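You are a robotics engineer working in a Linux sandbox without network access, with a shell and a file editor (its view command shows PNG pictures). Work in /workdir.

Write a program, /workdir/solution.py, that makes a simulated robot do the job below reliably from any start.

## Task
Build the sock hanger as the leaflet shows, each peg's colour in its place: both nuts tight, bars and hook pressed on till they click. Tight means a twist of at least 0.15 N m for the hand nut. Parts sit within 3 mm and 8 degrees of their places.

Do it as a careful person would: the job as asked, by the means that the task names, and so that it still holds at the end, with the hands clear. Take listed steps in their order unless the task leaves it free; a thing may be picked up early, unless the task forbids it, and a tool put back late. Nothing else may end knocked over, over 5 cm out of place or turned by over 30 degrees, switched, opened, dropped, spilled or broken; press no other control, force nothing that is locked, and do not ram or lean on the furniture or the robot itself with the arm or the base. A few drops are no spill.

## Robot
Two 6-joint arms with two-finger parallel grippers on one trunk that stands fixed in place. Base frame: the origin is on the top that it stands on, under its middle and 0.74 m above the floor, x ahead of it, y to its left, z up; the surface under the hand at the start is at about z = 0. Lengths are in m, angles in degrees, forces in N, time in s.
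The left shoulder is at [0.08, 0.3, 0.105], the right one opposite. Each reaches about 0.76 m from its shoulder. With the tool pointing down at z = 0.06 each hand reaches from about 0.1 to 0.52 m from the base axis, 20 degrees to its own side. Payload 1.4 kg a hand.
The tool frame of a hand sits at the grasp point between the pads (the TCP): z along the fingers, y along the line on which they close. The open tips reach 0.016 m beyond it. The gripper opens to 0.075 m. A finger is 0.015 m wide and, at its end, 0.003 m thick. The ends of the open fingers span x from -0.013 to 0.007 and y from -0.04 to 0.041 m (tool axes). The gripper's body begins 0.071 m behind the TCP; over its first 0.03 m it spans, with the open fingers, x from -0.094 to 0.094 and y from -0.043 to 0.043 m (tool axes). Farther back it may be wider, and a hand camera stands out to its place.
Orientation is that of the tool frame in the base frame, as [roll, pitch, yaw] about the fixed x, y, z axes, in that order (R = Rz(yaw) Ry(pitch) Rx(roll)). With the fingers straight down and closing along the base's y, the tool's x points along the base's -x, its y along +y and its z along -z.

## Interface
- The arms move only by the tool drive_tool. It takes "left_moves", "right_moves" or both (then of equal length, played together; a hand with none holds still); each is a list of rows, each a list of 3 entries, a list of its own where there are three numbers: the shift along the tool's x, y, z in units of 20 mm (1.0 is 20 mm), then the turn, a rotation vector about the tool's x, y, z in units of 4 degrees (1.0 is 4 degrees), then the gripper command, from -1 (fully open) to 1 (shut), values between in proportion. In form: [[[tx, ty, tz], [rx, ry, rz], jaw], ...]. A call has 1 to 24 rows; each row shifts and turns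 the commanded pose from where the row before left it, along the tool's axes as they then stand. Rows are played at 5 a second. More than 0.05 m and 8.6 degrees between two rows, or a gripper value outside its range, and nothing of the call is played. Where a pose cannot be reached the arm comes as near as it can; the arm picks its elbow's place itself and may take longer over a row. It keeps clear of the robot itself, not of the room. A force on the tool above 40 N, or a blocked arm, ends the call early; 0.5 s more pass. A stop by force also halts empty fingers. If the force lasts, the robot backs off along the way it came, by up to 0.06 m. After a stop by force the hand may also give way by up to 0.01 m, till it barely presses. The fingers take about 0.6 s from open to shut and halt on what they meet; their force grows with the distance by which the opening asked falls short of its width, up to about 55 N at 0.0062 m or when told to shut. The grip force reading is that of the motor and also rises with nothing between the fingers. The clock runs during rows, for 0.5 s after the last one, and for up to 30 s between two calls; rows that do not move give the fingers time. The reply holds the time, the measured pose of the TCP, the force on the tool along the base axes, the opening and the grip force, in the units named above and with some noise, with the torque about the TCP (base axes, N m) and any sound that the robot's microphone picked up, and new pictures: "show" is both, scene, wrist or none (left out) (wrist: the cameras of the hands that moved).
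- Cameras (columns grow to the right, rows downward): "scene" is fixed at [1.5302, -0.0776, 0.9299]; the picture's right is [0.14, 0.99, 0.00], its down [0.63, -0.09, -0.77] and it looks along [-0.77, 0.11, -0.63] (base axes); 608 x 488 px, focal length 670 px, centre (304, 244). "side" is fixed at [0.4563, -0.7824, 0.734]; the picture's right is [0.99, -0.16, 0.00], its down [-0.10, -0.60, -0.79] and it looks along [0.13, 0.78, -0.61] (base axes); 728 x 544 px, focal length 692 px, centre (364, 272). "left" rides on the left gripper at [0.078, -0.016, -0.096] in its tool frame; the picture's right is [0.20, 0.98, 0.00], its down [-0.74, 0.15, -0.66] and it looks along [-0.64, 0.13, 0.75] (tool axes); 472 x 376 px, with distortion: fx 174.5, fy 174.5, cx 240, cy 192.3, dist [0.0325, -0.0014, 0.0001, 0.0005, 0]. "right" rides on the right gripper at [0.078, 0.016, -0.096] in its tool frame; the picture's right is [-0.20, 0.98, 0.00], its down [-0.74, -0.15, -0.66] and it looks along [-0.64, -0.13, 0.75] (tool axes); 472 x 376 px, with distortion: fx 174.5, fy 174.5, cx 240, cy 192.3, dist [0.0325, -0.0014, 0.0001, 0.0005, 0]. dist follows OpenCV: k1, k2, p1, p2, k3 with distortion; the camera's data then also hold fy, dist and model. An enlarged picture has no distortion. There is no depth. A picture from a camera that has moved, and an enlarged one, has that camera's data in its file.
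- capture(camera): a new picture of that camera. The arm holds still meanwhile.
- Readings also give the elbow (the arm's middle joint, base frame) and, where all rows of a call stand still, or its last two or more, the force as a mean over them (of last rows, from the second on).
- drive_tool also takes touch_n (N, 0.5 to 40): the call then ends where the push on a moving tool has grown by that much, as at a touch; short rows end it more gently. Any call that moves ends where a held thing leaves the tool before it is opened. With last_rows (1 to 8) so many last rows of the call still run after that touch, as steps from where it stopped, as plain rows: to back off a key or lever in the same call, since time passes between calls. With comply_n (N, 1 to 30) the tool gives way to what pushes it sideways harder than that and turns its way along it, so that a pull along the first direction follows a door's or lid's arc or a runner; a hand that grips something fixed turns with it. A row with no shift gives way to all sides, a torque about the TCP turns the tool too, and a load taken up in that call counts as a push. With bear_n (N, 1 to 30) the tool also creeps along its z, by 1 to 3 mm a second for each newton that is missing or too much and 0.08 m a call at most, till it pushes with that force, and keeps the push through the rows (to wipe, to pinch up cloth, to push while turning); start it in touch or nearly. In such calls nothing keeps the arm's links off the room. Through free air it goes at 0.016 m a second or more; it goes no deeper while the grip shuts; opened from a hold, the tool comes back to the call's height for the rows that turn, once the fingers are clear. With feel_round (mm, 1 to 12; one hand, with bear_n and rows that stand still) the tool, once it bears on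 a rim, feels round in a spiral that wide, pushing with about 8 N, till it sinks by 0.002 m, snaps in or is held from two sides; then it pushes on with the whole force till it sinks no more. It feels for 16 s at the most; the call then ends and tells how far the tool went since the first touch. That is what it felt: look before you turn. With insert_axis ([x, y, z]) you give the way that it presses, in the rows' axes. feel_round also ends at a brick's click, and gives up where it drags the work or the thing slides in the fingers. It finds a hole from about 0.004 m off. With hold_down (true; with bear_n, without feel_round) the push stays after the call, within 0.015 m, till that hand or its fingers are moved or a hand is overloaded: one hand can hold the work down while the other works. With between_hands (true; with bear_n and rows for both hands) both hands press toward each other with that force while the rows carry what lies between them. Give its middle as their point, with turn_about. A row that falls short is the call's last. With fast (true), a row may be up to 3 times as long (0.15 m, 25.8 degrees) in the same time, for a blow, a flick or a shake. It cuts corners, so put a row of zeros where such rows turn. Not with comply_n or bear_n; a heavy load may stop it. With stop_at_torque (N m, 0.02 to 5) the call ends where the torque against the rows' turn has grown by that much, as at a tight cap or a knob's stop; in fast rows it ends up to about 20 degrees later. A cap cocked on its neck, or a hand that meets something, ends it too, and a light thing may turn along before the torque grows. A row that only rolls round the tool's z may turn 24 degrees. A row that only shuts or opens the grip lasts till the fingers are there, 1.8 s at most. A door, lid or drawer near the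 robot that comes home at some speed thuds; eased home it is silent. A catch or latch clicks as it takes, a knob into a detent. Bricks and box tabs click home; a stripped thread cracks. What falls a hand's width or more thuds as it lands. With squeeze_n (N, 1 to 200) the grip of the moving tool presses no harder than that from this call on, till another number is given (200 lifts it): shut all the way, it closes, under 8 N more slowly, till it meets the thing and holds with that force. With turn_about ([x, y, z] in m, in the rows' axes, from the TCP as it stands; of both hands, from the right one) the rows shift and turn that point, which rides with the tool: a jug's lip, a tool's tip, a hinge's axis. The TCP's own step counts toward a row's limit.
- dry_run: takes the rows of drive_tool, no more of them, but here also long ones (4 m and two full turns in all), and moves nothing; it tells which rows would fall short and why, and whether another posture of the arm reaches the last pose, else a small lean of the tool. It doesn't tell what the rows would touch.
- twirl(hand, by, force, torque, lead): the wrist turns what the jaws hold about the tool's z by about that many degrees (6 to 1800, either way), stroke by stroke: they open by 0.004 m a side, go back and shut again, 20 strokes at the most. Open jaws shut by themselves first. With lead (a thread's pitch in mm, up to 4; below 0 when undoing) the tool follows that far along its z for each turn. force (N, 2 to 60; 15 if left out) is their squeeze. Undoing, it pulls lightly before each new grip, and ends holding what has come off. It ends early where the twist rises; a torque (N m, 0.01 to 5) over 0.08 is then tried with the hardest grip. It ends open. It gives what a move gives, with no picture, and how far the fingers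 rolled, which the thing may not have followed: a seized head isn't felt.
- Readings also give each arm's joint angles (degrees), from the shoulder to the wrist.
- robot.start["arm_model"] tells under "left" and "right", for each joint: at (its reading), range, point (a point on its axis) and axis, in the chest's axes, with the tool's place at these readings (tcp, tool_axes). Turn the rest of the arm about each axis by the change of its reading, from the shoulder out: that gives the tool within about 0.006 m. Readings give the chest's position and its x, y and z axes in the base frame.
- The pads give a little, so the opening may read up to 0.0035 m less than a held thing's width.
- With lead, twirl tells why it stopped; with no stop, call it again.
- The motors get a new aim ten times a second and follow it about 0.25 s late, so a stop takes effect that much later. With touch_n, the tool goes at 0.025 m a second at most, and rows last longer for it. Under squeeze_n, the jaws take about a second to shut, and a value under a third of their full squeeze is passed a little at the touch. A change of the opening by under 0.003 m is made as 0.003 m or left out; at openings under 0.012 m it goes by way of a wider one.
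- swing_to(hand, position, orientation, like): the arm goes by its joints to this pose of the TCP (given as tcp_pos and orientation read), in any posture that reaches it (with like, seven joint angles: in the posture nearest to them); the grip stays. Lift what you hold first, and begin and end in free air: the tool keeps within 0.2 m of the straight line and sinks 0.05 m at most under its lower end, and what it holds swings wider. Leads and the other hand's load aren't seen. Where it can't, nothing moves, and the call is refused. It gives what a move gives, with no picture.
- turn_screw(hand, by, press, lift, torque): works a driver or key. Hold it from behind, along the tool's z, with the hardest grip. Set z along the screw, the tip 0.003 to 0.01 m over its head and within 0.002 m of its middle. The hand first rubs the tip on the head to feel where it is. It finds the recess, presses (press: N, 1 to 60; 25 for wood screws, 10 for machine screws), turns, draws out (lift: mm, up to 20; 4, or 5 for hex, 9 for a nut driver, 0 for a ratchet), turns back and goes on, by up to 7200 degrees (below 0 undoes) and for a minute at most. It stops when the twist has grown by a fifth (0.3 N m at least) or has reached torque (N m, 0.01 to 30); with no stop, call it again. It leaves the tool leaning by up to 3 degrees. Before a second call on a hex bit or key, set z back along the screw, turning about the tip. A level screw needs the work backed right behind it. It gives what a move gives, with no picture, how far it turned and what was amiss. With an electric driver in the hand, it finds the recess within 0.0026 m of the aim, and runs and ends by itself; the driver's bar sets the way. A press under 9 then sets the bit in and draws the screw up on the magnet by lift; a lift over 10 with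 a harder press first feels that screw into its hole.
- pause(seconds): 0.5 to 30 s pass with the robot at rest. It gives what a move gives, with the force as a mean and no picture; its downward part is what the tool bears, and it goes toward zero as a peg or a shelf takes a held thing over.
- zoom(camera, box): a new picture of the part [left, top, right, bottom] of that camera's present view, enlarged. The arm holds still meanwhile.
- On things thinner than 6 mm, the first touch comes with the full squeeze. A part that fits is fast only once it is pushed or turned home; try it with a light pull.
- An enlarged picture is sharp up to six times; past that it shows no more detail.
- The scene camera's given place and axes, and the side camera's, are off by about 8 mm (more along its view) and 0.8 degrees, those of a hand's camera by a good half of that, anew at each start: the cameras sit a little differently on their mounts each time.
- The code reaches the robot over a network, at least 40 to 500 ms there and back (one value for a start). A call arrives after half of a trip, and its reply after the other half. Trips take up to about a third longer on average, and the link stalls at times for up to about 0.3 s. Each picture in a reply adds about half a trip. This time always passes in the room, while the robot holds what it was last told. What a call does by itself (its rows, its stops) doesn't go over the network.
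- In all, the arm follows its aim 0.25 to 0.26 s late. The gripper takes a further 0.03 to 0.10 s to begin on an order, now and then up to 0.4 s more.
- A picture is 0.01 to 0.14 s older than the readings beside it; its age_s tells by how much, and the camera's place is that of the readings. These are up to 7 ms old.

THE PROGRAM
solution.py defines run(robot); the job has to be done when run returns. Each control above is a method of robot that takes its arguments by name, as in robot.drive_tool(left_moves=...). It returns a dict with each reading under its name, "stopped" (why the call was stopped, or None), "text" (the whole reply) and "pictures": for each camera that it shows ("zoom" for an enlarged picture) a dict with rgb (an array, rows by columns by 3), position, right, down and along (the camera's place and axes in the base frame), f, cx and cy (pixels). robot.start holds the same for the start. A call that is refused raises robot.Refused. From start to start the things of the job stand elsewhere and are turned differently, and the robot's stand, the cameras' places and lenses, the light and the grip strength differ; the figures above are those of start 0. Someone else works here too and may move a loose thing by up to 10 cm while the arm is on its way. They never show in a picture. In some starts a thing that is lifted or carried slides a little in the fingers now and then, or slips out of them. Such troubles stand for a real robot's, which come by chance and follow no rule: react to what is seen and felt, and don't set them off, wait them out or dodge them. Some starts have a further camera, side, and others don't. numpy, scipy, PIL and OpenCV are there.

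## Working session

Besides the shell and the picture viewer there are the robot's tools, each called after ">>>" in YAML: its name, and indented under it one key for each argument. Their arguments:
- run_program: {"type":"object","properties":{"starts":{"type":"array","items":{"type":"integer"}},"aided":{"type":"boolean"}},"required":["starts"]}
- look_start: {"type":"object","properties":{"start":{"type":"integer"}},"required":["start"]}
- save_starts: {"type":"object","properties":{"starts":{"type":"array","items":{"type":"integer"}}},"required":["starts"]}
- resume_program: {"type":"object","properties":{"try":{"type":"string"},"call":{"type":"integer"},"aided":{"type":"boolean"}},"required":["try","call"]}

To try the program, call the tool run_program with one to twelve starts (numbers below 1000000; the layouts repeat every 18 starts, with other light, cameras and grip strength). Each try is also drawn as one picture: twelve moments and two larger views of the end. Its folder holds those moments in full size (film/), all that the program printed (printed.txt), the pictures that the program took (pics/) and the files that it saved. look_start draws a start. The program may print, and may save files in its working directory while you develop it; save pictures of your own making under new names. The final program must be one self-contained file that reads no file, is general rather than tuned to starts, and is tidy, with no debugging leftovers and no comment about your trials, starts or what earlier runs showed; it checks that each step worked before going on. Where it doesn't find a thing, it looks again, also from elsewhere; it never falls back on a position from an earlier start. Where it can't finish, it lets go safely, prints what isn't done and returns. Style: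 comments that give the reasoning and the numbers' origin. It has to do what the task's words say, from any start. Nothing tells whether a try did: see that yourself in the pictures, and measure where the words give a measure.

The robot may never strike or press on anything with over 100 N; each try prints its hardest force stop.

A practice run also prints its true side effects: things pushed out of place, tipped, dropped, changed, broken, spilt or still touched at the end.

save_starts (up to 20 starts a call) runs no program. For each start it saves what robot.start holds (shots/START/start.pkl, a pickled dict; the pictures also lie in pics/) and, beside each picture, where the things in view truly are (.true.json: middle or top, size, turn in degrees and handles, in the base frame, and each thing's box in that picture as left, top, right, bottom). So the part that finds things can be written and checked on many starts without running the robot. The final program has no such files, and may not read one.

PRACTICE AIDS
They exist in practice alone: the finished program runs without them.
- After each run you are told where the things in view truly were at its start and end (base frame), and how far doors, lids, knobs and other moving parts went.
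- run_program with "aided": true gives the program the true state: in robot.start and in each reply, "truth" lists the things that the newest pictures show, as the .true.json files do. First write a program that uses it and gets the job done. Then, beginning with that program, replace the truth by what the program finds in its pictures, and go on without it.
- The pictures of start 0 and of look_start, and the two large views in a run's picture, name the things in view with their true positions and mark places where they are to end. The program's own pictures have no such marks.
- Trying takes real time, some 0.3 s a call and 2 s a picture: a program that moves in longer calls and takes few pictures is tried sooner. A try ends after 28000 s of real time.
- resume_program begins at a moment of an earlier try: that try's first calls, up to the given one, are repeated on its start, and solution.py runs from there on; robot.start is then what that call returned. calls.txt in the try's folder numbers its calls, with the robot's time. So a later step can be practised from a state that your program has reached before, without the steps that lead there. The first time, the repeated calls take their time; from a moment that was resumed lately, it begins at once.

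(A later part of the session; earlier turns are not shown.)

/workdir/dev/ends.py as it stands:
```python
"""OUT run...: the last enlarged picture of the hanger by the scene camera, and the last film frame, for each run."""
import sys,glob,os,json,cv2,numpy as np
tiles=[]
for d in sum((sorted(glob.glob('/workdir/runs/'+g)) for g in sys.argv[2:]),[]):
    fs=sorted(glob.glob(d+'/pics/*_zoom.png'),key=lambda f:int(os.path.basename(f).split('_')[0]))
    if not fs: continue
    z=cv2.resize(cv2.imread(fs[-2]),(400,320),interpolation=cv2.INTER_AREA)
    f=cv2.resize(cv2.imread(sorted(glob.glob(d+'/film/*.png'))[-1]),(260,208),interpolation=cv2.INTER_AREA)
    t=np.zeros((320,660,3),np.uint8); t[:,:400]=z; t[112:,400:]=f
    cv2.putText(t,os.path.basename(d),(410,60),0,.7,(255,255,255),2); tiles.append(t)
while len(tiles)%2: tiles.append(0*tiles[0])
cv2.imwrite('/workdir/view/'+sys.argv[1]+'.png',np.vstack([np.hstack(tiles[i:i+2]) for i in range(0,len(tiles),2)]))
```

>>> run_program:
  starts: [167,168,169,170,171,172,173,174,175,176,177,178]

```text
start 167: the program ran to its end; ended at 1514 s after 1051 calls; force stops 0; side effects: none; picture: runs/070_start167/film.png
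truly, at the start (base frame, m): hanging peg middle [0.387, 0.187, 0.055], turned 135.0 degrees; hanging peg middle [0.29, 0.089, 0.055], turned 135.0 degrees; hanging peg middle [0.324, 0.185, 0.055], turned 135.0 degrees; hanging peg middle [0.42, 0.219, 0.055], turned 135.0 degrees; hanging peg middle [0.322, 0.122, 0.055], turned 135.0 degrees; hanging peg middle [0.356, 0.218, 0.055], turned 135.0 degrees; hanging peg middle [0.259, 0.12, 0.055], turned 135.0 degrees; hanging peg middle [0.355, 0.154, 0.055], turned 135.0 degrees; hanging peg middle [0.389, 0.25, 0.055], turned 135.0 degrees; hanging peg middle [0.291, 0.153, 0.055], turned 135.0 degrees; hanger post middle [0.318, 0.269, 0.038], turned -135.0 degrees; cross bar middle [0.761, -0.252, 0.027], turned 135.0 degrees; cross bar middle [0.732, -0.223, 0.027], turned 135.0 degrees; cross bar middle [0.703, -0.194, 0.027], turned 135.0 degrees; cross bar middle [0.674, -0.165, 0.027], turned 135.0 degrees; hand nut middle [0.608, 0.042, 0.019], turned 135.0 degrees
truly, at the end (base frame, m): hanging peg middle [0.476, 0.145, 0.081], turned 135.0 degrees; hanging peg middle [0.547, -0.163, 0.081], turned 133.0 degrees; hanging peg middle [0.667, -0.05, 0.081], turned 133.0 degrees; hanging peg middle [0.36, 0.029, 0.081], turned 135.0 degrees; hanging peg middle [0.398, -0.01, 0.081], turned 134.0 degrees; hanging peg middle [0.628, -0.009, 0.081], turned 135.0 degrees; hanging peg middle [0.51, -0.124, 0.081], turned 135.0 degrees; hanging peg middle [0.516, 0.106, 0.081], turned 134.0 degrees; hanging peg middle [0.394, 0.112, 0.067], turned 134.0 degrees; hanging peg middle [0.632, -0.131, 0.067], turned 134.0 degrees; hanger post middle [0.513, -0.009, 0.117], turned 134.0 degrees; cross bar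 middle [0.607, -0.106, 0.095], turned 133.0 degrees; cross bar middle [0.569, -0.067, 0.095], turned 134.0 degrees; cross bar middle [0.457, 0.048, 0.095], turned 134.0 degrees; cross bar middle [0.418, 0.087, 0.095], turned 135.0 degrees; hand nut middle [0.486, 0.018, 0.106], turned 133.0 degrees
The hanger is built.

start 168: the program ran to its end; ended at 1710 s after 1218 calls; force stops 0; side effects: none; picture: runs/070_start168/film.png
truly, at the start (base frame, m): hanging peg middle [0.387, 0.187, 0.055], turned 135.0 degrees; hanging peg middle [0.29, 0.089, 0.055], turned 135.0 degrees; hanging peg middle [0.324, 0.185, 0.055], turned 135.0 degrees; hanging peg middle [0.42, 0.219, 0.055], turned 135.0 degrees; hanging peg middle [0.322, 0.122, 0.055], turned 135.0 degrees; hanging peg middle [0.356, 0.218, 0.055], turned 135.0 degrees; hanging peg middle [0.259, 0.12, 0.055], turned 135.0 degrees; hanging peg middle [0.355, 0.154, 0.055], turned 135.0 degrees; hanging peg middle [0.389, 0.25, 0.055], turned 135.0 degrees; hanging peg middle [0.291, 0.153, 0.055], turned 135.0 degrees; hanger post middle [0.318, 0.269, 0.038], turned -135.0 degrees; cross bar middle [0.761, -0.252, 0.027], turned 135.0 degrees; cross bar middle [0.732, -0.223, 0.027], turned 135.0 degrees; cross bar middle [0.703, -0.194, 0.027], turned 135.0 degrees; cross bar middle [0.674, -0.165, 0.027], turned 135.0 degrees; hand nut middle [0.608, 0.042, 0.019], turned 135.0 degrees
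truly, at the end (base frame, m): hanging peg middle [0.474, 0.143, 0.081], turned 135.0 degrees; hanging peg middle [0.547, -0.165, 0.081], turned 134.0 degrees; hanging peg middle [0.665, -0.05, 0.081], turned 134.0 degrees; hanging peg middle [0.358, 0.026, 0.081], turned 135.0 degrees; hanging peg middle [0.509, -0.126, 0.081], turned 135.0 degrees; hanging peg middle [0.396, -0.012, 0.081], turned 135.0 degrees; hanging peg middle [0.625, -0.01, 0.081], turned 135.0 degrees; hanging peg middle [0.513, 0.103, 0.081], turned 133.0 degrees; hanging peg middle [0.391, 0.11, 0.067], turned 135.0 degrees; hanging peg middle [0.63, -0.132, 0.067], turned 135.0 degrees; hanger post middle [0.51, -0.011, 0.117], turned -45.0 degrees; cross bar middle [0.606, -0.107, 0.095], turned 134.0 degrees; cross bar middle [0.567, -0.068, 0.095], turned 135.0 degrees; cross bar middle [0.454, 0.046, 0.095], turned 135.0 degrees; cross bar middle [0.416, 0.085, 0.095], turned 135.0 degrees; hand nut middle [0.538, -0.038, 0.106], turned 97.0 degrees
Trying again, as the nut is not where it was.
Trying again, as the blue peg slipped from the fingers.
Trying again, as the yellow peg slipped from the fingers.
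The hanger is built.

start 169: the program ran to its end; ended at 1630 s after 1031 calls; force stops 0; side effects: none; picture: runs/070_start169/film.png
truly, at the start (base frame, m): hanging peg middle [0.387, 0.187, 0.055], turned 135.0 degrees; hanging peg middle [0.29, 0.089, 0.055], turned 135.0 degrees; hanging peg middle [0.324, 0.185, 0.055], turned 135.0 degrees; hanging peg middle [0.42, 0.219, 0.055], turned 135.0 degrees; hanging peg middle [0.322, 0.122, 0.055], turned 135.0 degrees; hanging peg middle [0.356, 0.218, 0.055], turned 135.0 degrees; hanging peg middle [0.259, 0.12, 0.055], turned 135.0 degrees; hanging peg middle [0.355, 0.154, 0.055], turned 135.0 degrees; hanging peg middle [0.389, 0.25, 0.055], turned 135.0 degrees; hanging peg middle [0.291, 0.153, 0.055], turned 135.0 degrees; hanger post middle [0.318, 0.269, 0.038], turned -135.0 degrees; cross bar middle [0.761, -0.252, 0.027], turned 135.0 degrees; cross bar middle [0.732, -0.223, 0.027], turned 135.0 degrees; cross bar middle [0.703, -0.194, 0.027], turned 135.0 degrees; cross bar middle [0.674, -0.165, 0.027], turned 135.0 degrees; hand nut middle [0.608, 0.042, 0.019], turned 135.0 degrees
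truly, at the end (base frame, m): hanging peg middle [0.359, 0.03, 0.081], turned 134.0 degrees; hanging peg middle [0.548, -0.163, 0.081], turned 134.0 degrees; hanging peg middle [0.666, -0.049, 0.081], turned 135.0 degrees; hanging peg middle [0.477, 0.144, 0.081], turned 134.0 degrees; hanging peg middle [0.51, -0.124, 0.081], turned 134.0 degrees; hanging peg middle [0.398, -0.009, 0.081], turned 134.0 degrees; hanging peg middle [0.627, -0.009, 0.081], turned 135.0 degrees; hanging peg middle [0.515, 0.106, 0.081], turned 134.0 degrees; hanging peg middle [0.394, 0.113, 0.067], turned 135.0 degrees; hanging peg middle [0.631, -0.131, 0.067], turned 134.0 degrees; hanger post middle [0.512, -0.009, 0.117], turned 134.0 degrees; cross bar middle [0.607, -0.106, 0.095], turned 134.0 degrees; cross bar middle [0.568, -0.066, 0.095], turned 135.0 degrees; cross bar middle [0.457, 0.048, 0.095], turned 134.0 degrees; cross bar middle [0.418, 0.088, 0.095], turned 134.0 degrees; hand nut middle [0.486, 0.018, 0.106], turned 127.0 degrees
The hanger is built.

start 170: the program ran to its end; ended at 1631 s after 1132 calls; force stops 0; side effects: none; picture: runs/070_start170/film.png
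truly, at the start (base frame, m): hanging peg middle [0.387, 0.187, 0.055], turned 135.0 degrees; hanging peg middle [0.29, 0.089, 0.055], turned 135.0 degrees; hanging peg middle [0.324, 0.185, 0.055], turned 135.0 degrees; hanging peg middle [0.42, 0.219, 0.055], turned 135.0 degrees; hanging peg middle [0.322, 0.122, 0.055], turned 135.0 degrees; hanging peg middle [0.356, 0.218, 0.055], turned 135.0 degrees; hanging peg middle [0.259, 0.12, 0.055], turned 135.0 degrees; hanging peg middle [0.355, 0.154, 0.055], turned 135.0 degrees; hanging peg middle [0.389, 0.25, 0.055], turned 135.0 degrees; hanging peg middle [0.291, 0.153, 0.055], turned 135.0 degrees; hanger post middle [0.318, 0.269, 0.038], turned -135.0 degrees; cross bar middle [0.761, -0.252, 0.027], turned 135.0 degrees; cross bar middle [0.732, -0.223, 0.027], turned 135.0 degrees; cross bar middle [0.703, -0.194, 0.027], turned 135.0 degrees; cross bar middle [0.674, -0.165, 0.027], turned 135.0 degrees; hand nut middle [0.608, 0.042, 0.019], turned 135.0 degrees
truly, at the end (base frame, m): hanging peg middle [0.477, 0.144, 0.081], turned 133.0 degrees; hanging peg middle [0.547, -0.164, 0.081], turned 134.0 degrees; hanging peg middle [0.664, -0.049, 0.081], turned 134.0 degrees; hanging peg middle [0.358, 0.03, 0.081], turned 134.0 degrees; hanging peg middle [0.508, -0.125, 0.081], turned 134.0 degrees; hanging peg middle [0.396, -0.01, 0.081], turned 134.0 degrees; hanging peg middle [0.626, -0.009, 0.081], turned 134.0 degrees; hanging peg middle [0.515, 0.105, 0.081], turned 134.0 degrees; hanging peg middle [0.393, 0.112, 0.067], turned 134.0 degrees; hanging peg middle [0.63, -0.131, 0.067], turned 134.0 degrees; hanger post middle [0.511, -0.009, 0.117], turned 134.0 degrees; cross bar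 middle [0.605, -0.106, 0.095], turned 134.0 degrees; cross bar middle [0.567, -0.067, 0.095], turned 134.0 degrees; cross bar middle [0.455, 0.048, 0.095], turned 134.0 degrees; cross bar middle [0.417, 0.087, 0.095], turned 134.0 degrees; hand nut middle [0.485, 0.018, 0.106], turned 87.0 degrees
Trying again, as the nut is not where it was left.
The hanger is built.

start 171: the program ran to its end; ended at 1448 s after 1034 calls; force stops 0; side effects: none; picture: runs/070_start171/film.png
truly, at the start (base frame, m): hanging peg middle [0.388, 0.187, 0.055], turned 135.0 degrees; hanging peg middle [0.29, 0.089, 0.055], turned 135.0 degrees; hanging peg middle [0.324, 0.186, 0.055], turned 135.0 degrees; hanging peg middle [0.42, 0.219, 0.055], turned 135.0 degrees; hanging peg middle [0.323, 0.122, 0.055], turned 135.0 degrees; hanging peg middle [0.357, 0.218, 0.055], turned 135.0 degrees; hanging peg middle [0.259, 0.121, 0.055], turned 135.0 degrees; hanging peg middle [0.355, 0.154, 0.055], turned 135.0 degrees; hanging peg middle [0.389, 0.251, 0.055], turned 135.0 degrees; hanging peg middle [0.292, 0.153, 0.055], turned 135.0 degrees; hanger post middle [0.319, 0.269, 0.038], turned -135.0 degrees; cross bar middle [0.761, -0.252, 0.027], turned 135.0 degrees; cross bar middle [0.732, -0.223, 0.027], turned 135.0 degrees; cross bar middle [0.703, -0.194, 0.027], turned 135.0 degrees; cross bar middle [0.674, -0.165, 0.027], turned 135.0 degrees; hand nut middle [0.608, 0.043, 0.019], turned 135.0 degrees
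truly, at the end (base frame, m): hanging peg middle [0.477, 0.146, 0.081], turned 135.0 degrees; hanging peg middle [0.548, -0.163, 0.081], turned 134.0 degrees; hanging peg middle [0.666, -0.049, 0.081], turned 134.0 degrees; hanging peg middle [0.361, 0.029, 0.081], turned 136.0 degrees; hanging peg middle [0.397, -0.009, 0.081], turned 133.0 degrees; hanging peg middle [0.627, -0.01, 0.081], turned 134.0 degrees; hanging peg middle [0.51, -0.124, 0.081], turned 134.0 degrees; hanging peg middle [0.516, 0.105, 0.081], turned 134.0 degrees; hanging peg middle [0.394, 0.113, 0.067], turned 133.0 degrees; hanging peg middle [0.631, -0.131, 0.067], turned 134.0 degrees; hanger post middle [0.513, -0.009, 0.117], turned 134.0 degrees; cross bar middle [0.606, -0.106, 0.095], turned 134.0 degrees; cross bar middle [0.568, -0.067, 0.095], turned 134.0 degrees; cross bar middle [0.457, 0.048, 0.095], turned 134.0 degrees; cross bar middle [0.418, 0.088, 0.095], turned 135.0 degrees; hand nut middle [0.539, -0.036, 0.106], turned 112.0 degrees
The hanger is built.

start 172: the program ran to its end; ended at 1736 s after 1107 calls; force stops 0; side effects: none; picture: runs/070_start172/film.png
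truly, at the start (base frame, m): hanging peg middle [0.387, 0.187, 0.055], turned 135.0 degrees; hanging peg middle [0.29, 0.089, 0.055], turned 135.0 degrees; hanging peg middle [0.324, 0.185, 0.055], turned 135.0 degrees; hanging peg middle [0.42, 0.219, 0.055], turned 135.0 degrees; hanging peg middle [0.322, 0.122, 0.055], turned 135.0 degrees; hanging peg middle [0.356, 0.218, 0.055], turned 135.0 degrees; hanging peg middle [0.259, 0.12, 0.055], turned 135.0 degrees; hanging peg middle [0.355, 0.154, 0.055], turned 135.0 degrees; hanging peg middle [0.389, 0.25, 0.055], turned 135.0 degrees; hanging peg middle [0.291, 0.153, 0.055], turned 135.0 degrees; hanger post middle [0.318, 0.269, 0.038], turned -135.0 degrees; cross bar middle [0.761, -0.252, 0.027], turned 135.0 degrees; cross bar middle [0.732, -0.223, 0.027], turned 135.0 degrees; cross bar middle [0.703, -0.194, 0.027], turned 135.0 degrees; cross bar middle [0.674, -0.165, 0.027], turned 135.0 degrees; hand nut middle [0.608, 0.042, 0.019], turned 135.0 degrees
truly, at the end (base frame, m): hanging peg middle [0.478, 0.147, 0.081], turned 134.0 degrees; hanging peg middle [0.548, -0.16, 0.081], turned 134.0 degrees; hanging peg middle [0.666, -0.046, 0.081], turned 133.0 degrees; hanging peg middle [0.36, 0.033, 0.081], turned 134.0 degrees; hanging peg middle [0.398, -0.006, 0.081], turned 134.0 degrees; hanging peg middle [0.627, -0.007, 0.081], turned 134.0 degrees; hanging peg middle [0.51, -0.121, 0.081], turned 135.0 degrees; hanging peg middle [0.517, 0.108, 0.081], turned 134.0 degrees; hanging peg middle [0.394, 0.116, 0.067], turned 134.0 degrees; hanging peg middle [0.632, -0.128, 0.067], turned 134.0 degrees; hanger post middle [0.512, -0.007, 0.117], turned 134.0 degrees; cross bar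 middle [0.607, -0.103, 0.095], turned 134.0 degrees; cross bar middle [0.569, -0.064, 0.095], turned 134.0 degrees; cross bar middle [0.457, 0.051, 0.095], turned 134.0 degrees; cross bar middle [0.419, 0.09, 0.095], turned 134.0 degrees; hand nut middle [0.539, -0.034, 0.106], turned 119.0 degrees
The hanger is built.

start 173: the program ran to its end; ended at 1507 s after 1052 calls; force stops 0; side effects: none; picture: runs/070_start173/film.png
truly, at the start (base frame, m): hanging peg middle [0.388, 0.187, 0.055], turned 135.0 degrees; hanging peg middle [0.29, 0.089, 0.055], turned 135.0 degrees; hanging peg middle [0.324, 0.185, 0.055], turned 135.0 degrees; hanging peg middle [0.42, 0.219, 0.055], turned 135.0 degrees; hanging peg middle [0.322, 0.122, 0.055], turned 135.0 degrees; hanging peg middle [0.356, 0.218, 0.055], turned 135.0 degrees; hanging peg middle [0.259, 0.12, 0.055], turned 135.0 degrees; hanging peg middle [0.355, 0.154, 0.055], turned 135.0 degrees; hanging peg middle [0.389, 0.25, 0.055], turned 135.0 degrees; hanging peg middle [0.291, 0.153, 0.055], turned 135.0 degrees; hanger post middle [0.318, 0.269, 0.038], turned -135.0 degrees; cross bar middle [0.761, -0.252, 0.027], turned 135.0 degrees; cross bar middle [0.732, -0.223, 0.027], turned 135.0 degrees; cross bar middle [0.703, -0.194, 0.027], turned 135.0 degrees; cross bar middle [0.674, -0.165, 0.027], turned 135.0 degrees; hand nut middle [0.608, 0.042, 0.019], turned 135.0 degrees
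truly, at the end (base frame, m): hanging peg middle [0.477, 0.147, 0.081], turned 134.0 degrees; hanging peg middle [0.548, -0.162, 0.081], turned 134.0 degrees; hanging peg middle [0.666, -0.048, 0.081], turned 134.0 degrees; hanging peg middle [0.36, 0.031, 0.081], turned 135.0 degrees; hanging peg middle [0.51, -0.123, 0.081], turned 135.0 degrees; hanging peg middle [0.398, -0.008, 0.081], turned 135.0 degrees; hanging peg middle [0.627, -0.009, 0.081], turned 134.0 degrees; hanging peg middle [0.516, 0.106, 0.081], turned 134.0 degrees; hanging peg middle [0.394, 0.114, 0.067], turned 134.0 degrees; hanging peg middle [0.631, -0.13, 0.067], turned 134.0 degrees; hanger post middle [0.513, -0.009, 0.117], turned 134.0 degrees; cross bar middle [0.607, -0.105, 0.095], turned 134.0 degrees; cross bar middle [0.568, -0.066, 0.095], turned 134.0 degrees; cross bar middle [0.457, 0.049, 0.095], turned 134.0 degrees; cross bar middle [0.418, 0.088, 0.095], turned 135.0 degrees; hand nut middle [0.486, 0.019, 0.106], turned 92.0 degrees
The hanger is built.

start 174: the simulator could not run this start; take another

start 175: the program ran to its end; ended at 1745 s after 1071 calls; force stops 0; side effects: none; picture: runs/070_start175/film.png
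truly, at the start (base frame, m): hanging peg middle [0.387, 0.187, 0.055], turned 135.0 degrees; hanging peg middle [0.29, 0.089, 0.055], turned 135.0 degrees; hanging peg middle [0.324, 0.185, 0.055], turned 135.0 degrees; hanging peg middle [0.42, 0.219, 0.055], turned 135.0 degrees; hanging peg middle [0.322, 0.122, 0.055], turned 135.0 degrees; hanging peg middle [0.356, 0.218, 0.055], turned 135.0 degrees; hanging peg middle [0.259, 0.12, 0.055], turned 135.0 degrees; hanging peg middle [0.355, 0.154, 0.055], turned 135.0 degrees; hanging peg middle [0.389, 0.25, 0.055], turned 135.0 degrees; hanging peg middle [0.291, 0.153, 0.055], turned 135.0 degrees; hanger post middle [0.318, 0.269, 0.038], turned -135.0 degrees; cross bar middle [0.761, -0.252, 0.027], turned 135.0 degrees; cross bar middle [0.732, -0.223, 0.027], turned 135.0 degrees; cross bar middle [0.703, -0.194, 0.027], turned 135.0 degrees; cross bar middle [0.674, -0.165, 0.027], turned 135.0 degrees; hand nut middle [0.608, 0.042, 0.019], turned 135.0 degrees
truly, at the end (base frame, m): hanging peg middle [0.478, 0.144, 0.081], turned 134.0 degrees; hanging peg middle [0.548, -0.164, 0.081], turned 134.0 degrees; hanging peg middle [0.666, -0.051, 0.081], turned 134.0 degrees; hanging peg middle [0.361, 0.029, 0.081], turned 135.0 degrees; hanging peg middle [0.517, 0.104, 0.081], turned 132.0 degrees; hanging peg middle [0.627, -0.01, 0.081], turned 134.0 degrees; hanging peg middle [0.51, -0.125, 0.081], turned 135.0 degrees; hanging peg middle [0.398, -0.009, 0.081], turned 134.0 degrees; hanging peg middle [0.395, 0.113, 0.067], turned 134.0 degrees; hanging peg middle [0.631, -0.132, 0.067], turned 134.0 degrees; hanger post middle [0.512, -0.01, 0.117], turned -46.0 degrees; cross bar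 middle [0.607, -0.107, 0.095], turned 134.0 degrees; cross bar middle [0.568, -0.068, 0.095], turned 134.0 degrees; cross bar middle [0.457, 0.048, 0.095], turned 134.0 degrees; cross bar middle [0.419, 0.087, 0.095], turned 135.0 degrees; hand nut middle [0.487, 0.017, 0.106], turned 95.0 degrees
The hanger is built.

start 176: the program ran to its end; ended at 1629 s after 1065 calls; force stops 0; side effects: none; picture: runs/070_start176/film.png
truly, at the start (base frame, m): hanging peg middle [0.388, 0.186, 0.055], turned 135.0 degrees; hanging peg middle [0.29, 0.089, 0.055], turned 135.0 degrees; hanging peg middle [0.323, 0.186, 0.055], turned 135.0 degrees; hanging peg middle [0.42, 0.219, 0.055], turned 135.0 degrees; hanging peg middle [0.323, 0.121, 0.055], turned 135.0 degrees; hanging peg middle [0.357, 0.217, 0.055], turned 135.0 degrees; hanging peg middle [0.259, 0.121, 0.055], turned 135.0 degrees; hanging peg middle [0.356, 0.154, 0.055], turned 135.0 degrees; hanging peg middle [0.389, 0.251, 0.055], turned 136.0 degrees; hanging peg middle [0.292, 0.152, 0.055], turned 135.0 degrees; hanger post middle [0.318, 0.269, 0.038], turned -135.0 degrees; cross bar middle [0.761, -0.252, 0.027], turned 135.0 degrees; cross bar middle [0.732, -0.223, 0.027], turned 135.0 degrees; cross bar middle [0.703, -0.194, 0.027], turned 135.0 degrees; cross bar middle [0.674, -0.165, 0.027], turned 135.0 degrees; hand nut middle [0.608, 0.042, 0.019], turned 135.0 degrees
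truly, at the end (base frame, m): hanging peg middle [0.358, 0.033, 0.081], turned 133.0 degrees; hanging peg middle [0.545, -0.162, 0.081], turned 134.0 degrees; hanging peg middle [0.664, -0.048, 0.081], turned 134.0 degrees; hanging peg middle [0.477, 0.146, 0.081], turned 134.0 degrees; hanging peg middle [0.508, -0.122, 0.081], turned 134.0 degrees; hanging peg middle [0.396, -0.007, 0.081], turned 133.0 degrees; hanging peg middle [0.625, -0.008, 0.081], turned 134.0 degrees; hanging peg middle [0.515, 0.107, 0.081], turned 134.0 degrees; hanging peg middle [0.393, 0.115, 0.067], turned 134.0 degrees; hanging peg middle [0.629, -0.13, 0.067], turned 134.0 degrees; hanger post middle [0.511, -0.007, 0.117], turned 134.0 degrees; cross bar middle [0.604, -0.105, 0.095], turned 134.0 degrees; cross bar middle [0.566, -0.065, 0.095], turned 134.0 degrees; cross bar middle [0.455, 0.05, 0.095], turned 134.0 degrees; cross bar middle [0.417, 0.09, 0.095], turned 133.0 degrees; hand nut middle [0.484, 0.02, 0.106], turned 127.0 degrees
Trying again, as the nut is not where it was.
The hanger is built.

start 177: the program ran to its end; ended at 1569 s after 1050 calls; force stops 1, the hardest at 40 N; side effects: none; picture: runs/070_start177/film.png
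truly, at the start (base frame, m): hanging peg middle [0.387, 0.187, 0.055], turned 135.0 degrees; hanging peg middle [0.29, 0.089, 0.055], turned 135.0 degrees; hanging peg middle [0.324, 0.185, 0.055], turned 135.0 degrees; hanging peg middle [0.42, 0.219, 0.055], turned 135.0 degrees; hanging peg middle [0.322, 0.122, 0.055], turned 135.0 degrees; hanging peg middle [0.356, 0.218, 0.055], turned 135.0 degrees; hanging peg middle [0.259, 0.12, 0.055], turned 135.0 degrees; hanging peg middle [0.355, 0.154, 0.055], turned 135.0 degrees; hanging peg middle [0.389, 0.25, 0.055], turned 135.0 degrees; hanging peg middle [0.291, 0.153, 0.055], turned 135.0 degrees; hanger post middle [0.318, 0.269, 0.038], turned -135.0 degrees; cross bar middle [0.761, -0.252, 0.027], turned 135.0 degrees; cross bar middle [0.732, -0.223, 0.027], turned 135.0 degrees; cross bar middle [0.703, -0.194, 0.027], turned 135.0 degrees; cross bar middle [0.674, -0.165, 0.027], turned 135.0 degrees; hand nut middle [0.608, 0.042, 0.019], turned 135.0 degrees
truly, at the end (base frame, m): hanging peg middle [0.361, 0.03, 0.081], turned 135.0 degrees; hanging peg middle [0.548, -0.164, 0.081], turned 134.0 degrees; hanging peg middle [0.666, -0.049, 0.081], turned 134.0 degrees; hanging peg middle [0.477, 0.145, 0.081], turned 132.0 degrees; hanging peg middle [0.51, -0.124, 0.081], turned 134.0 degrees; hanging peg middle [0.399, -0.009, 0.081], turned 134.0 degrees; hanging peg middle [0.628, -0.01, 0.081], turned 134.0 degrees; hanging peg middle [0.516, 0.105, 0.081], turned 134.0 degrees; hanging peg middle [0.395, 0.113, 0.067], turned 134.0 degrees; hanging peg middle [0.632, -0.131, 0.067], turned 134.0 degrees; hanger post middle [0.513, -0.009, 0.117], turned 135.0 degrees; cross bar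 middle [0.607, -0.106, 0.095], turned 134.0 degrees; cross bar middle [0.569, -0.067, 0.095], turned 134.0 degrees; cross bar middle [0.457, 0.048, 0.095], turned 134.0 degrees; cross bar middle [0.419, 0.088, 0.095], turned 135.0 degrees; hand nut middle [0.486, 0.018, 0.106], turned 70.0 degrees
The hanger is built.

start 178: the program ran to its end; ended at 2309 s after 1259 calls; force stops 0; side effects: none; picture: runs/070_start178/film.png
truly, at the start (base frame, m): hanging peg middle [0.387, 0.187, 0.055], turned 135.0 degrees; hanging peg middle [0.29, 0.089, 0.055], turned 135.0 degrees; hanging peg middle [0.324, 0.185, 0.055], turned 135.0 degrees; hanging peg middle [0.42, 0.219, 0.055], turned 135.0 degrees; hanging peg middle [0.322, 0.122, 0.055], turned 135.0 degrees; hanging peg middle [0.356, 0.218, 0.055], turned 135.0 degrees; hanging peg middle [0.259, 0.12, 0.055], turned 135.0 degrees; hanging peg middle [0.355, 0.154, 0.055], turned 135.0 degrees; hanging peg middle [0.389, 0.25, 0.055], turned 135.0 degrees; hanging peg middle [0.291, 0.153, 0.055], turned 135.0 degrees; hanger post middle [0.318, 0.269, 0.038], turned -135.0 degrees; cross bar middle [0.761, -0.252, 0.027], turned 135.0 degrees; cross bar middle [0.732, -0.223, 0.027], turned 135.0 degrees; cross bar middle [0.703, -0.194, 0.027], turned 135.0 degrees; cross bar middle [0.674, -0.165, 0.027], turned 135.0 degrees; hand nut middle [0.608, 0.042, 0.019], turned 135.0 degrees
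truly, at the end (base frame, m): hanging peg middle [0.478, 0.146, 0.081], turned 134.0 degrees; hanging peg middle [0.549, -0.161, 0.081], turned 134.0 degrees; hanging peg middle [0.666, -0.047, 0.081], turned 134.0 degrees; hanging peg middle [0.36, 0.032, 0.081], turned 134.0 degrees; hanging peg middle [0.516, 0.107, 0.081], turned 134.0 degrees; hanging peg middle [0.628, -0.008, 0.081], turned 134.0 degrees; hanging peg middle [0.51, -0.122, 0.081], turned 134.0 degrees; hanging peg middle [0.398, -0.008, 0.081], turned 131.0 degrees; hanging peg middle [0.395, 0.114, 0.067], turned 134.0 degrees; hanging peg middle [0.632, -0.129, 0.067], turned 135.0 degrees; hanger post middle [0.513, -0.008, 0.117], turned 135.0 degrees; cross bar middle [0.607, -0.104, 0.095], turned 134.0 degrees; cross bar middle [0.569, -0.065, 0.095], turned 134.0 degrees; cross bar middle [0.457, 0.049, 0.095], turned 134.0 degrees; cross bar middle [0.419, 0.089, 0.095], turned 134.0 degrees; hand nut middle [0.539, -0.035, 0.106], turned 90.0 degrees
Trying again, as the bar slipped from the fingers.
Trying again, as the right arm did not get there: a row fell short.
Trying again, as the right arm did not get there: a row fell short.
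Trying again, as the right arm did not get there: a row fell short.
Trying again, as there is no place to leave the bar.
Trying again, as no free way for the right arm.
Trying again, as there is no place to leave the bar.
The hanger is built.
```

```bash
cd /workdir; python3 dev/ends.py m124 '070_*'; awk '$2>170 && $2<1250' runs/070_start178/calls.txt | awk '{printf "%s:%s:%s ", $1,int($2),substr($4,1,1)} END{print ""}' | fold -w 230 | head -24
```

```text
74:172:d 75:172:z 76:173:z 77:174:d 78:174:z 79:176:s 80:177:s 81:178:s 82:180:d 83:181:d 84:182:d 85:188:d 86:188:z 87:188:z 88:191:d 89:192:d 90:193:d 91:194:z 92:194:z 93:199:d 94:203:d 95:203:z 96:204:z 97:208:d 98:209:z 99:20
9:z 100:212:d 101:212:z 102:212:z 103:214:d 104:214:z 105:216:s 106:217:s 107:219:d 108:220:d 109:221:d 110:226:d 111:227:z 112:227:z 113:227:z 114:229:s 115:230:z 116:230:z 117:231:s 118:232:z 119:232:z 120:234:d 121:235:d 122:23
5:z 123:236:z 124:240:d 125:241:z 126:241:z 127:243:d 128:243:z 129:245:s 130:246:s 131:248:d 132:249:d 133:250:d 134:254:d 135:254:z 136:255:z 137:255:z 138:257:s 139:257:z 140:258:z 141:259:s 142:259:z 143:260:z 144:261:d 145:26
3:d 146:263:z 147:263:z 148:268:d 149:270:p 150:270:z 151:271:z 152:272:d 153:274:p 154:274:z 155:275:s 156:276:s 157:279:d 158:280:d 159:282:d 160:285:d 161:285:z 162:285:z 163:286:z 164:287:s 165:288:z 166:288:z 167:289:s 168:29
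0:z 169:290:z 170:291:s 171:292:z 172:292:z 173:294:d 174:295:d 175:295:z 176:296:z 177:300:d 178:300:z 179:301:z 180:302:d 181:304:p 182:304:z 183:306:s 184:307:s 185:308:s 186:309:s 187:310:s 188:312:d 189:314:d 190:315:d 191:31
7:d 192:318:s 193:319:d 194:321:d 195:321:z 196:322:z 197:322:z 198:323:z 199:323:z 200:324:z 201:331:d 202:331:z 203:331:z 204:337:z 205:338:z 206:354:d 207:355:z 208:355:z 209:357:d 210:357:z 211:358:s 212:359:s 213:362:d 214:36
3:d 215:365:d 216:370:d 217:372:d 218:372:z 219:373:z 220:373:z 221:378:d 222:379:d 223:381:d 224:381:z 225:382:z 226:382:z 227:383:z 228:384:z 229:384:z 230:385:z 231:386:z 232:391:d 233:395:d 234:395:z 235:395:z 236:396:z 237:39
7:z 238:411:d 239:417:d 240:420:d 241:421:d 242:422:s 243:423:d 244:425:s 245:426:d 246:427:d 247:427:z 248:428:z 249:429:z 250:429:z 251:430:z 252:431:z 253:437:d 254:440:d 255:443:d 256:444:z 257:444:z 258:445:z 259:445:z 260:46
0:d 261:465:d 262:468:d 263:469:s 264:470:d 265:471:s 266:472:d 267:473:s 268:474:d 269:476:d 270:476:z 271:476:z 272:477:z 273:478:z 274:479:z 275:479:z 276:485:d 277:488:d 278:492:d 279:492:z 280:493:z 281:493:z 282:494:z 283:51
1:d 284:512:z 285:512:z 286:514:d 287:515:z 288:516:s 289:517:s 290:519:d 291:520:d 292:521:d 293:523:d 294:523:z 295:523:z 296:524:z 297:526:d 298:527:d 299:529:d 300:529:z 301:530:z 302:530:z 303:531:z 304:532:z 305:532:z 306:53
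3:z 307:533:z 308:538:d 309:539:z 310:539:z 311:540:z 312:540:z 313:555:d 314:561:d 315:565:d 316:566:z 317:566:z 318:568:d 319:568:z 320:569:s 321:571:d 322:573:d 323:574:d 324:607:d 325:639:d 326:650:d 327:651:s 328:652:d 329:65
4:s 330:655:d 331:656:s 332:661:d 333:667:d 334:672:d 335:674:d 336:685:d 337:687:d 338:688:d 339:690:d 340:690:z 341:690:z 342:691:z 343:692:z 344:692:z 345:693:z 346:704:d 347:704:z 348:704:z 349:711:z 350:712:z 351:727:d 352:72
7:z 353:728:z 354:729:d 355:730:z 356:731:s 357:733:d 358:734:d 359:736:d 360:764:d 361:795:d 362:827:d 363:860:d 364:862:d 365:863:d 366:864:d 367:865:z 368:865:z 369:866:z 370:866:z 371:867:z 372:868:z 373:878:d 374:878:z 375:87
9:z 376:884:z 377:885:z 378:890:d 379:891:z 380:891:z 381:893:d 382:893:z 383:894:s 384:897:d 385:898:d 386:900:d 387:905:d 388:905:z 389:905:z 390:906:z 391:907:s 392:908:z 393:908:z 394:909:s 395:910:z 396:910:z 397:912:d 398:91
3:d 399:913:z 400:914:z 401:916:d 402:918:p 403:918:z 404:919:z 405:920:d 406:922:p 407:922:z 408:923:s 409:924:s 410:927:d 411:928:d 412:934:d 413:934:z 414:934:z 415:936:d 416:937:z 417:938:s 418:939:s 419:940:s 420:943:d 421:94
4:d 422:945:s 423:946:s 424:947:s 425:948:s 426:949:s 427:951:s 428:952:s 429:953:s 430:954:s 431:955:s 432:956:s 433:957:s 434:958:s 435:959:s 436:960:s 437:961:s 438:962:s 439:963:s 440:964:d 441:965:s 442:966:s 443:967:s 444:96
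8:s 445:970:s 446:971:s 447:972:s 448:973:s 449:974:s 450:975:s 451:976:s 452:977:s 453:978:s 454:979:s 455:980:d 456:981:s 457:982:s 458:983:s 459:984:s 460:986:d 461:987:d 462:988:d 463:989:d 464:991:d 465:992:d 466:992:z 467:99
3:z 468:995:p 469:995:z 470:996:z 471:996:z 472:997:z 473:1003:d 474:1005:d 475:1006:p 476:1007:z 477:1007:z 478:1009:d 479:1010:p 480:1011:z 481:1012:s 482:1014:d 483:1015:d 484:1016:s 485:1017:s 486:1018:s 487:1019:s 488:1021:s 
489:1022:s 490:1023:s 491:1024:s 492:1025:s 493:1026:s 494:1027:s 495:1029:d 496:1030:s 497:1031:s 498:1032:d 499:1033:d 500:1034:d 501:1034:z 502:1035:z 503:1037:p 504:1037:z 505:1038:z 506:1041:d 507:1041:z 508:1041:z 509:1044:d
 510:1044:z 511:1045:s 512:1046:s 513:1047:s 514:1050:d 515:1051:d 516:1052:s 517:1053:s 518:1054:s 519:1055:s 520:1056:s 521:1057:s 522:1058:s 523:1059:d 524:1060:s 525:1061:s 526:1063:d 527:1064:d 528:1066:d 529:1066:z 530:1066:
z 531:1067:z 532:1068:z 533:1074:d 534:1078:d 535:1078:z 536:1078:z 537:1080:d 538:1080:z 539:1082:s 540:1083:s 541:1085:d 542:1086:d 543:1087:d 544:1093:d 545:1094:z 546:1094:z 547:1096:s 548:1096:z 549:1096:z 550:1098:s 551:1098
:z 552:1098:z 553:1101:d 554:1102:d 555:1103:d 556:1103:z 557:1104:z 558:1111:d 559:1117:d 560:1117:z 561:1118:z 562:1119:d 563:1120:z 564:1121:s 565:1123:d 566:1125:d 567:1126:d 568:1129:d 569:1129:z 570:1130:z 571:1131:s 572:113
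1:z 573:1132:z 574:1133:s 575:1134:s 576:1134:z 577:1135:z 578:1137:d 579:1138:s 580:1138:z 581:1138:z 582:1139:z 583:1141:s 584:1141:z 585:1141:z 586:1142:z 587:1143:s 588:1144:z 589:1144:z 590:1144:z 591:1146:d 592:1147:d 593:11
48:z 594:1148:z 595:1152:d 596:1152:z 597:1153:s 598:1155:d 599:1158:d 600:1159:d 601:1162:d 602:1164:d 603:1167:d 604:1169:d 605:1172:d 606:1173:s 607:1174:s 608:1175:s 609:1177:d 610:1180:d 611:1181:d 612:1184:d 613:1185:s 614:1
```

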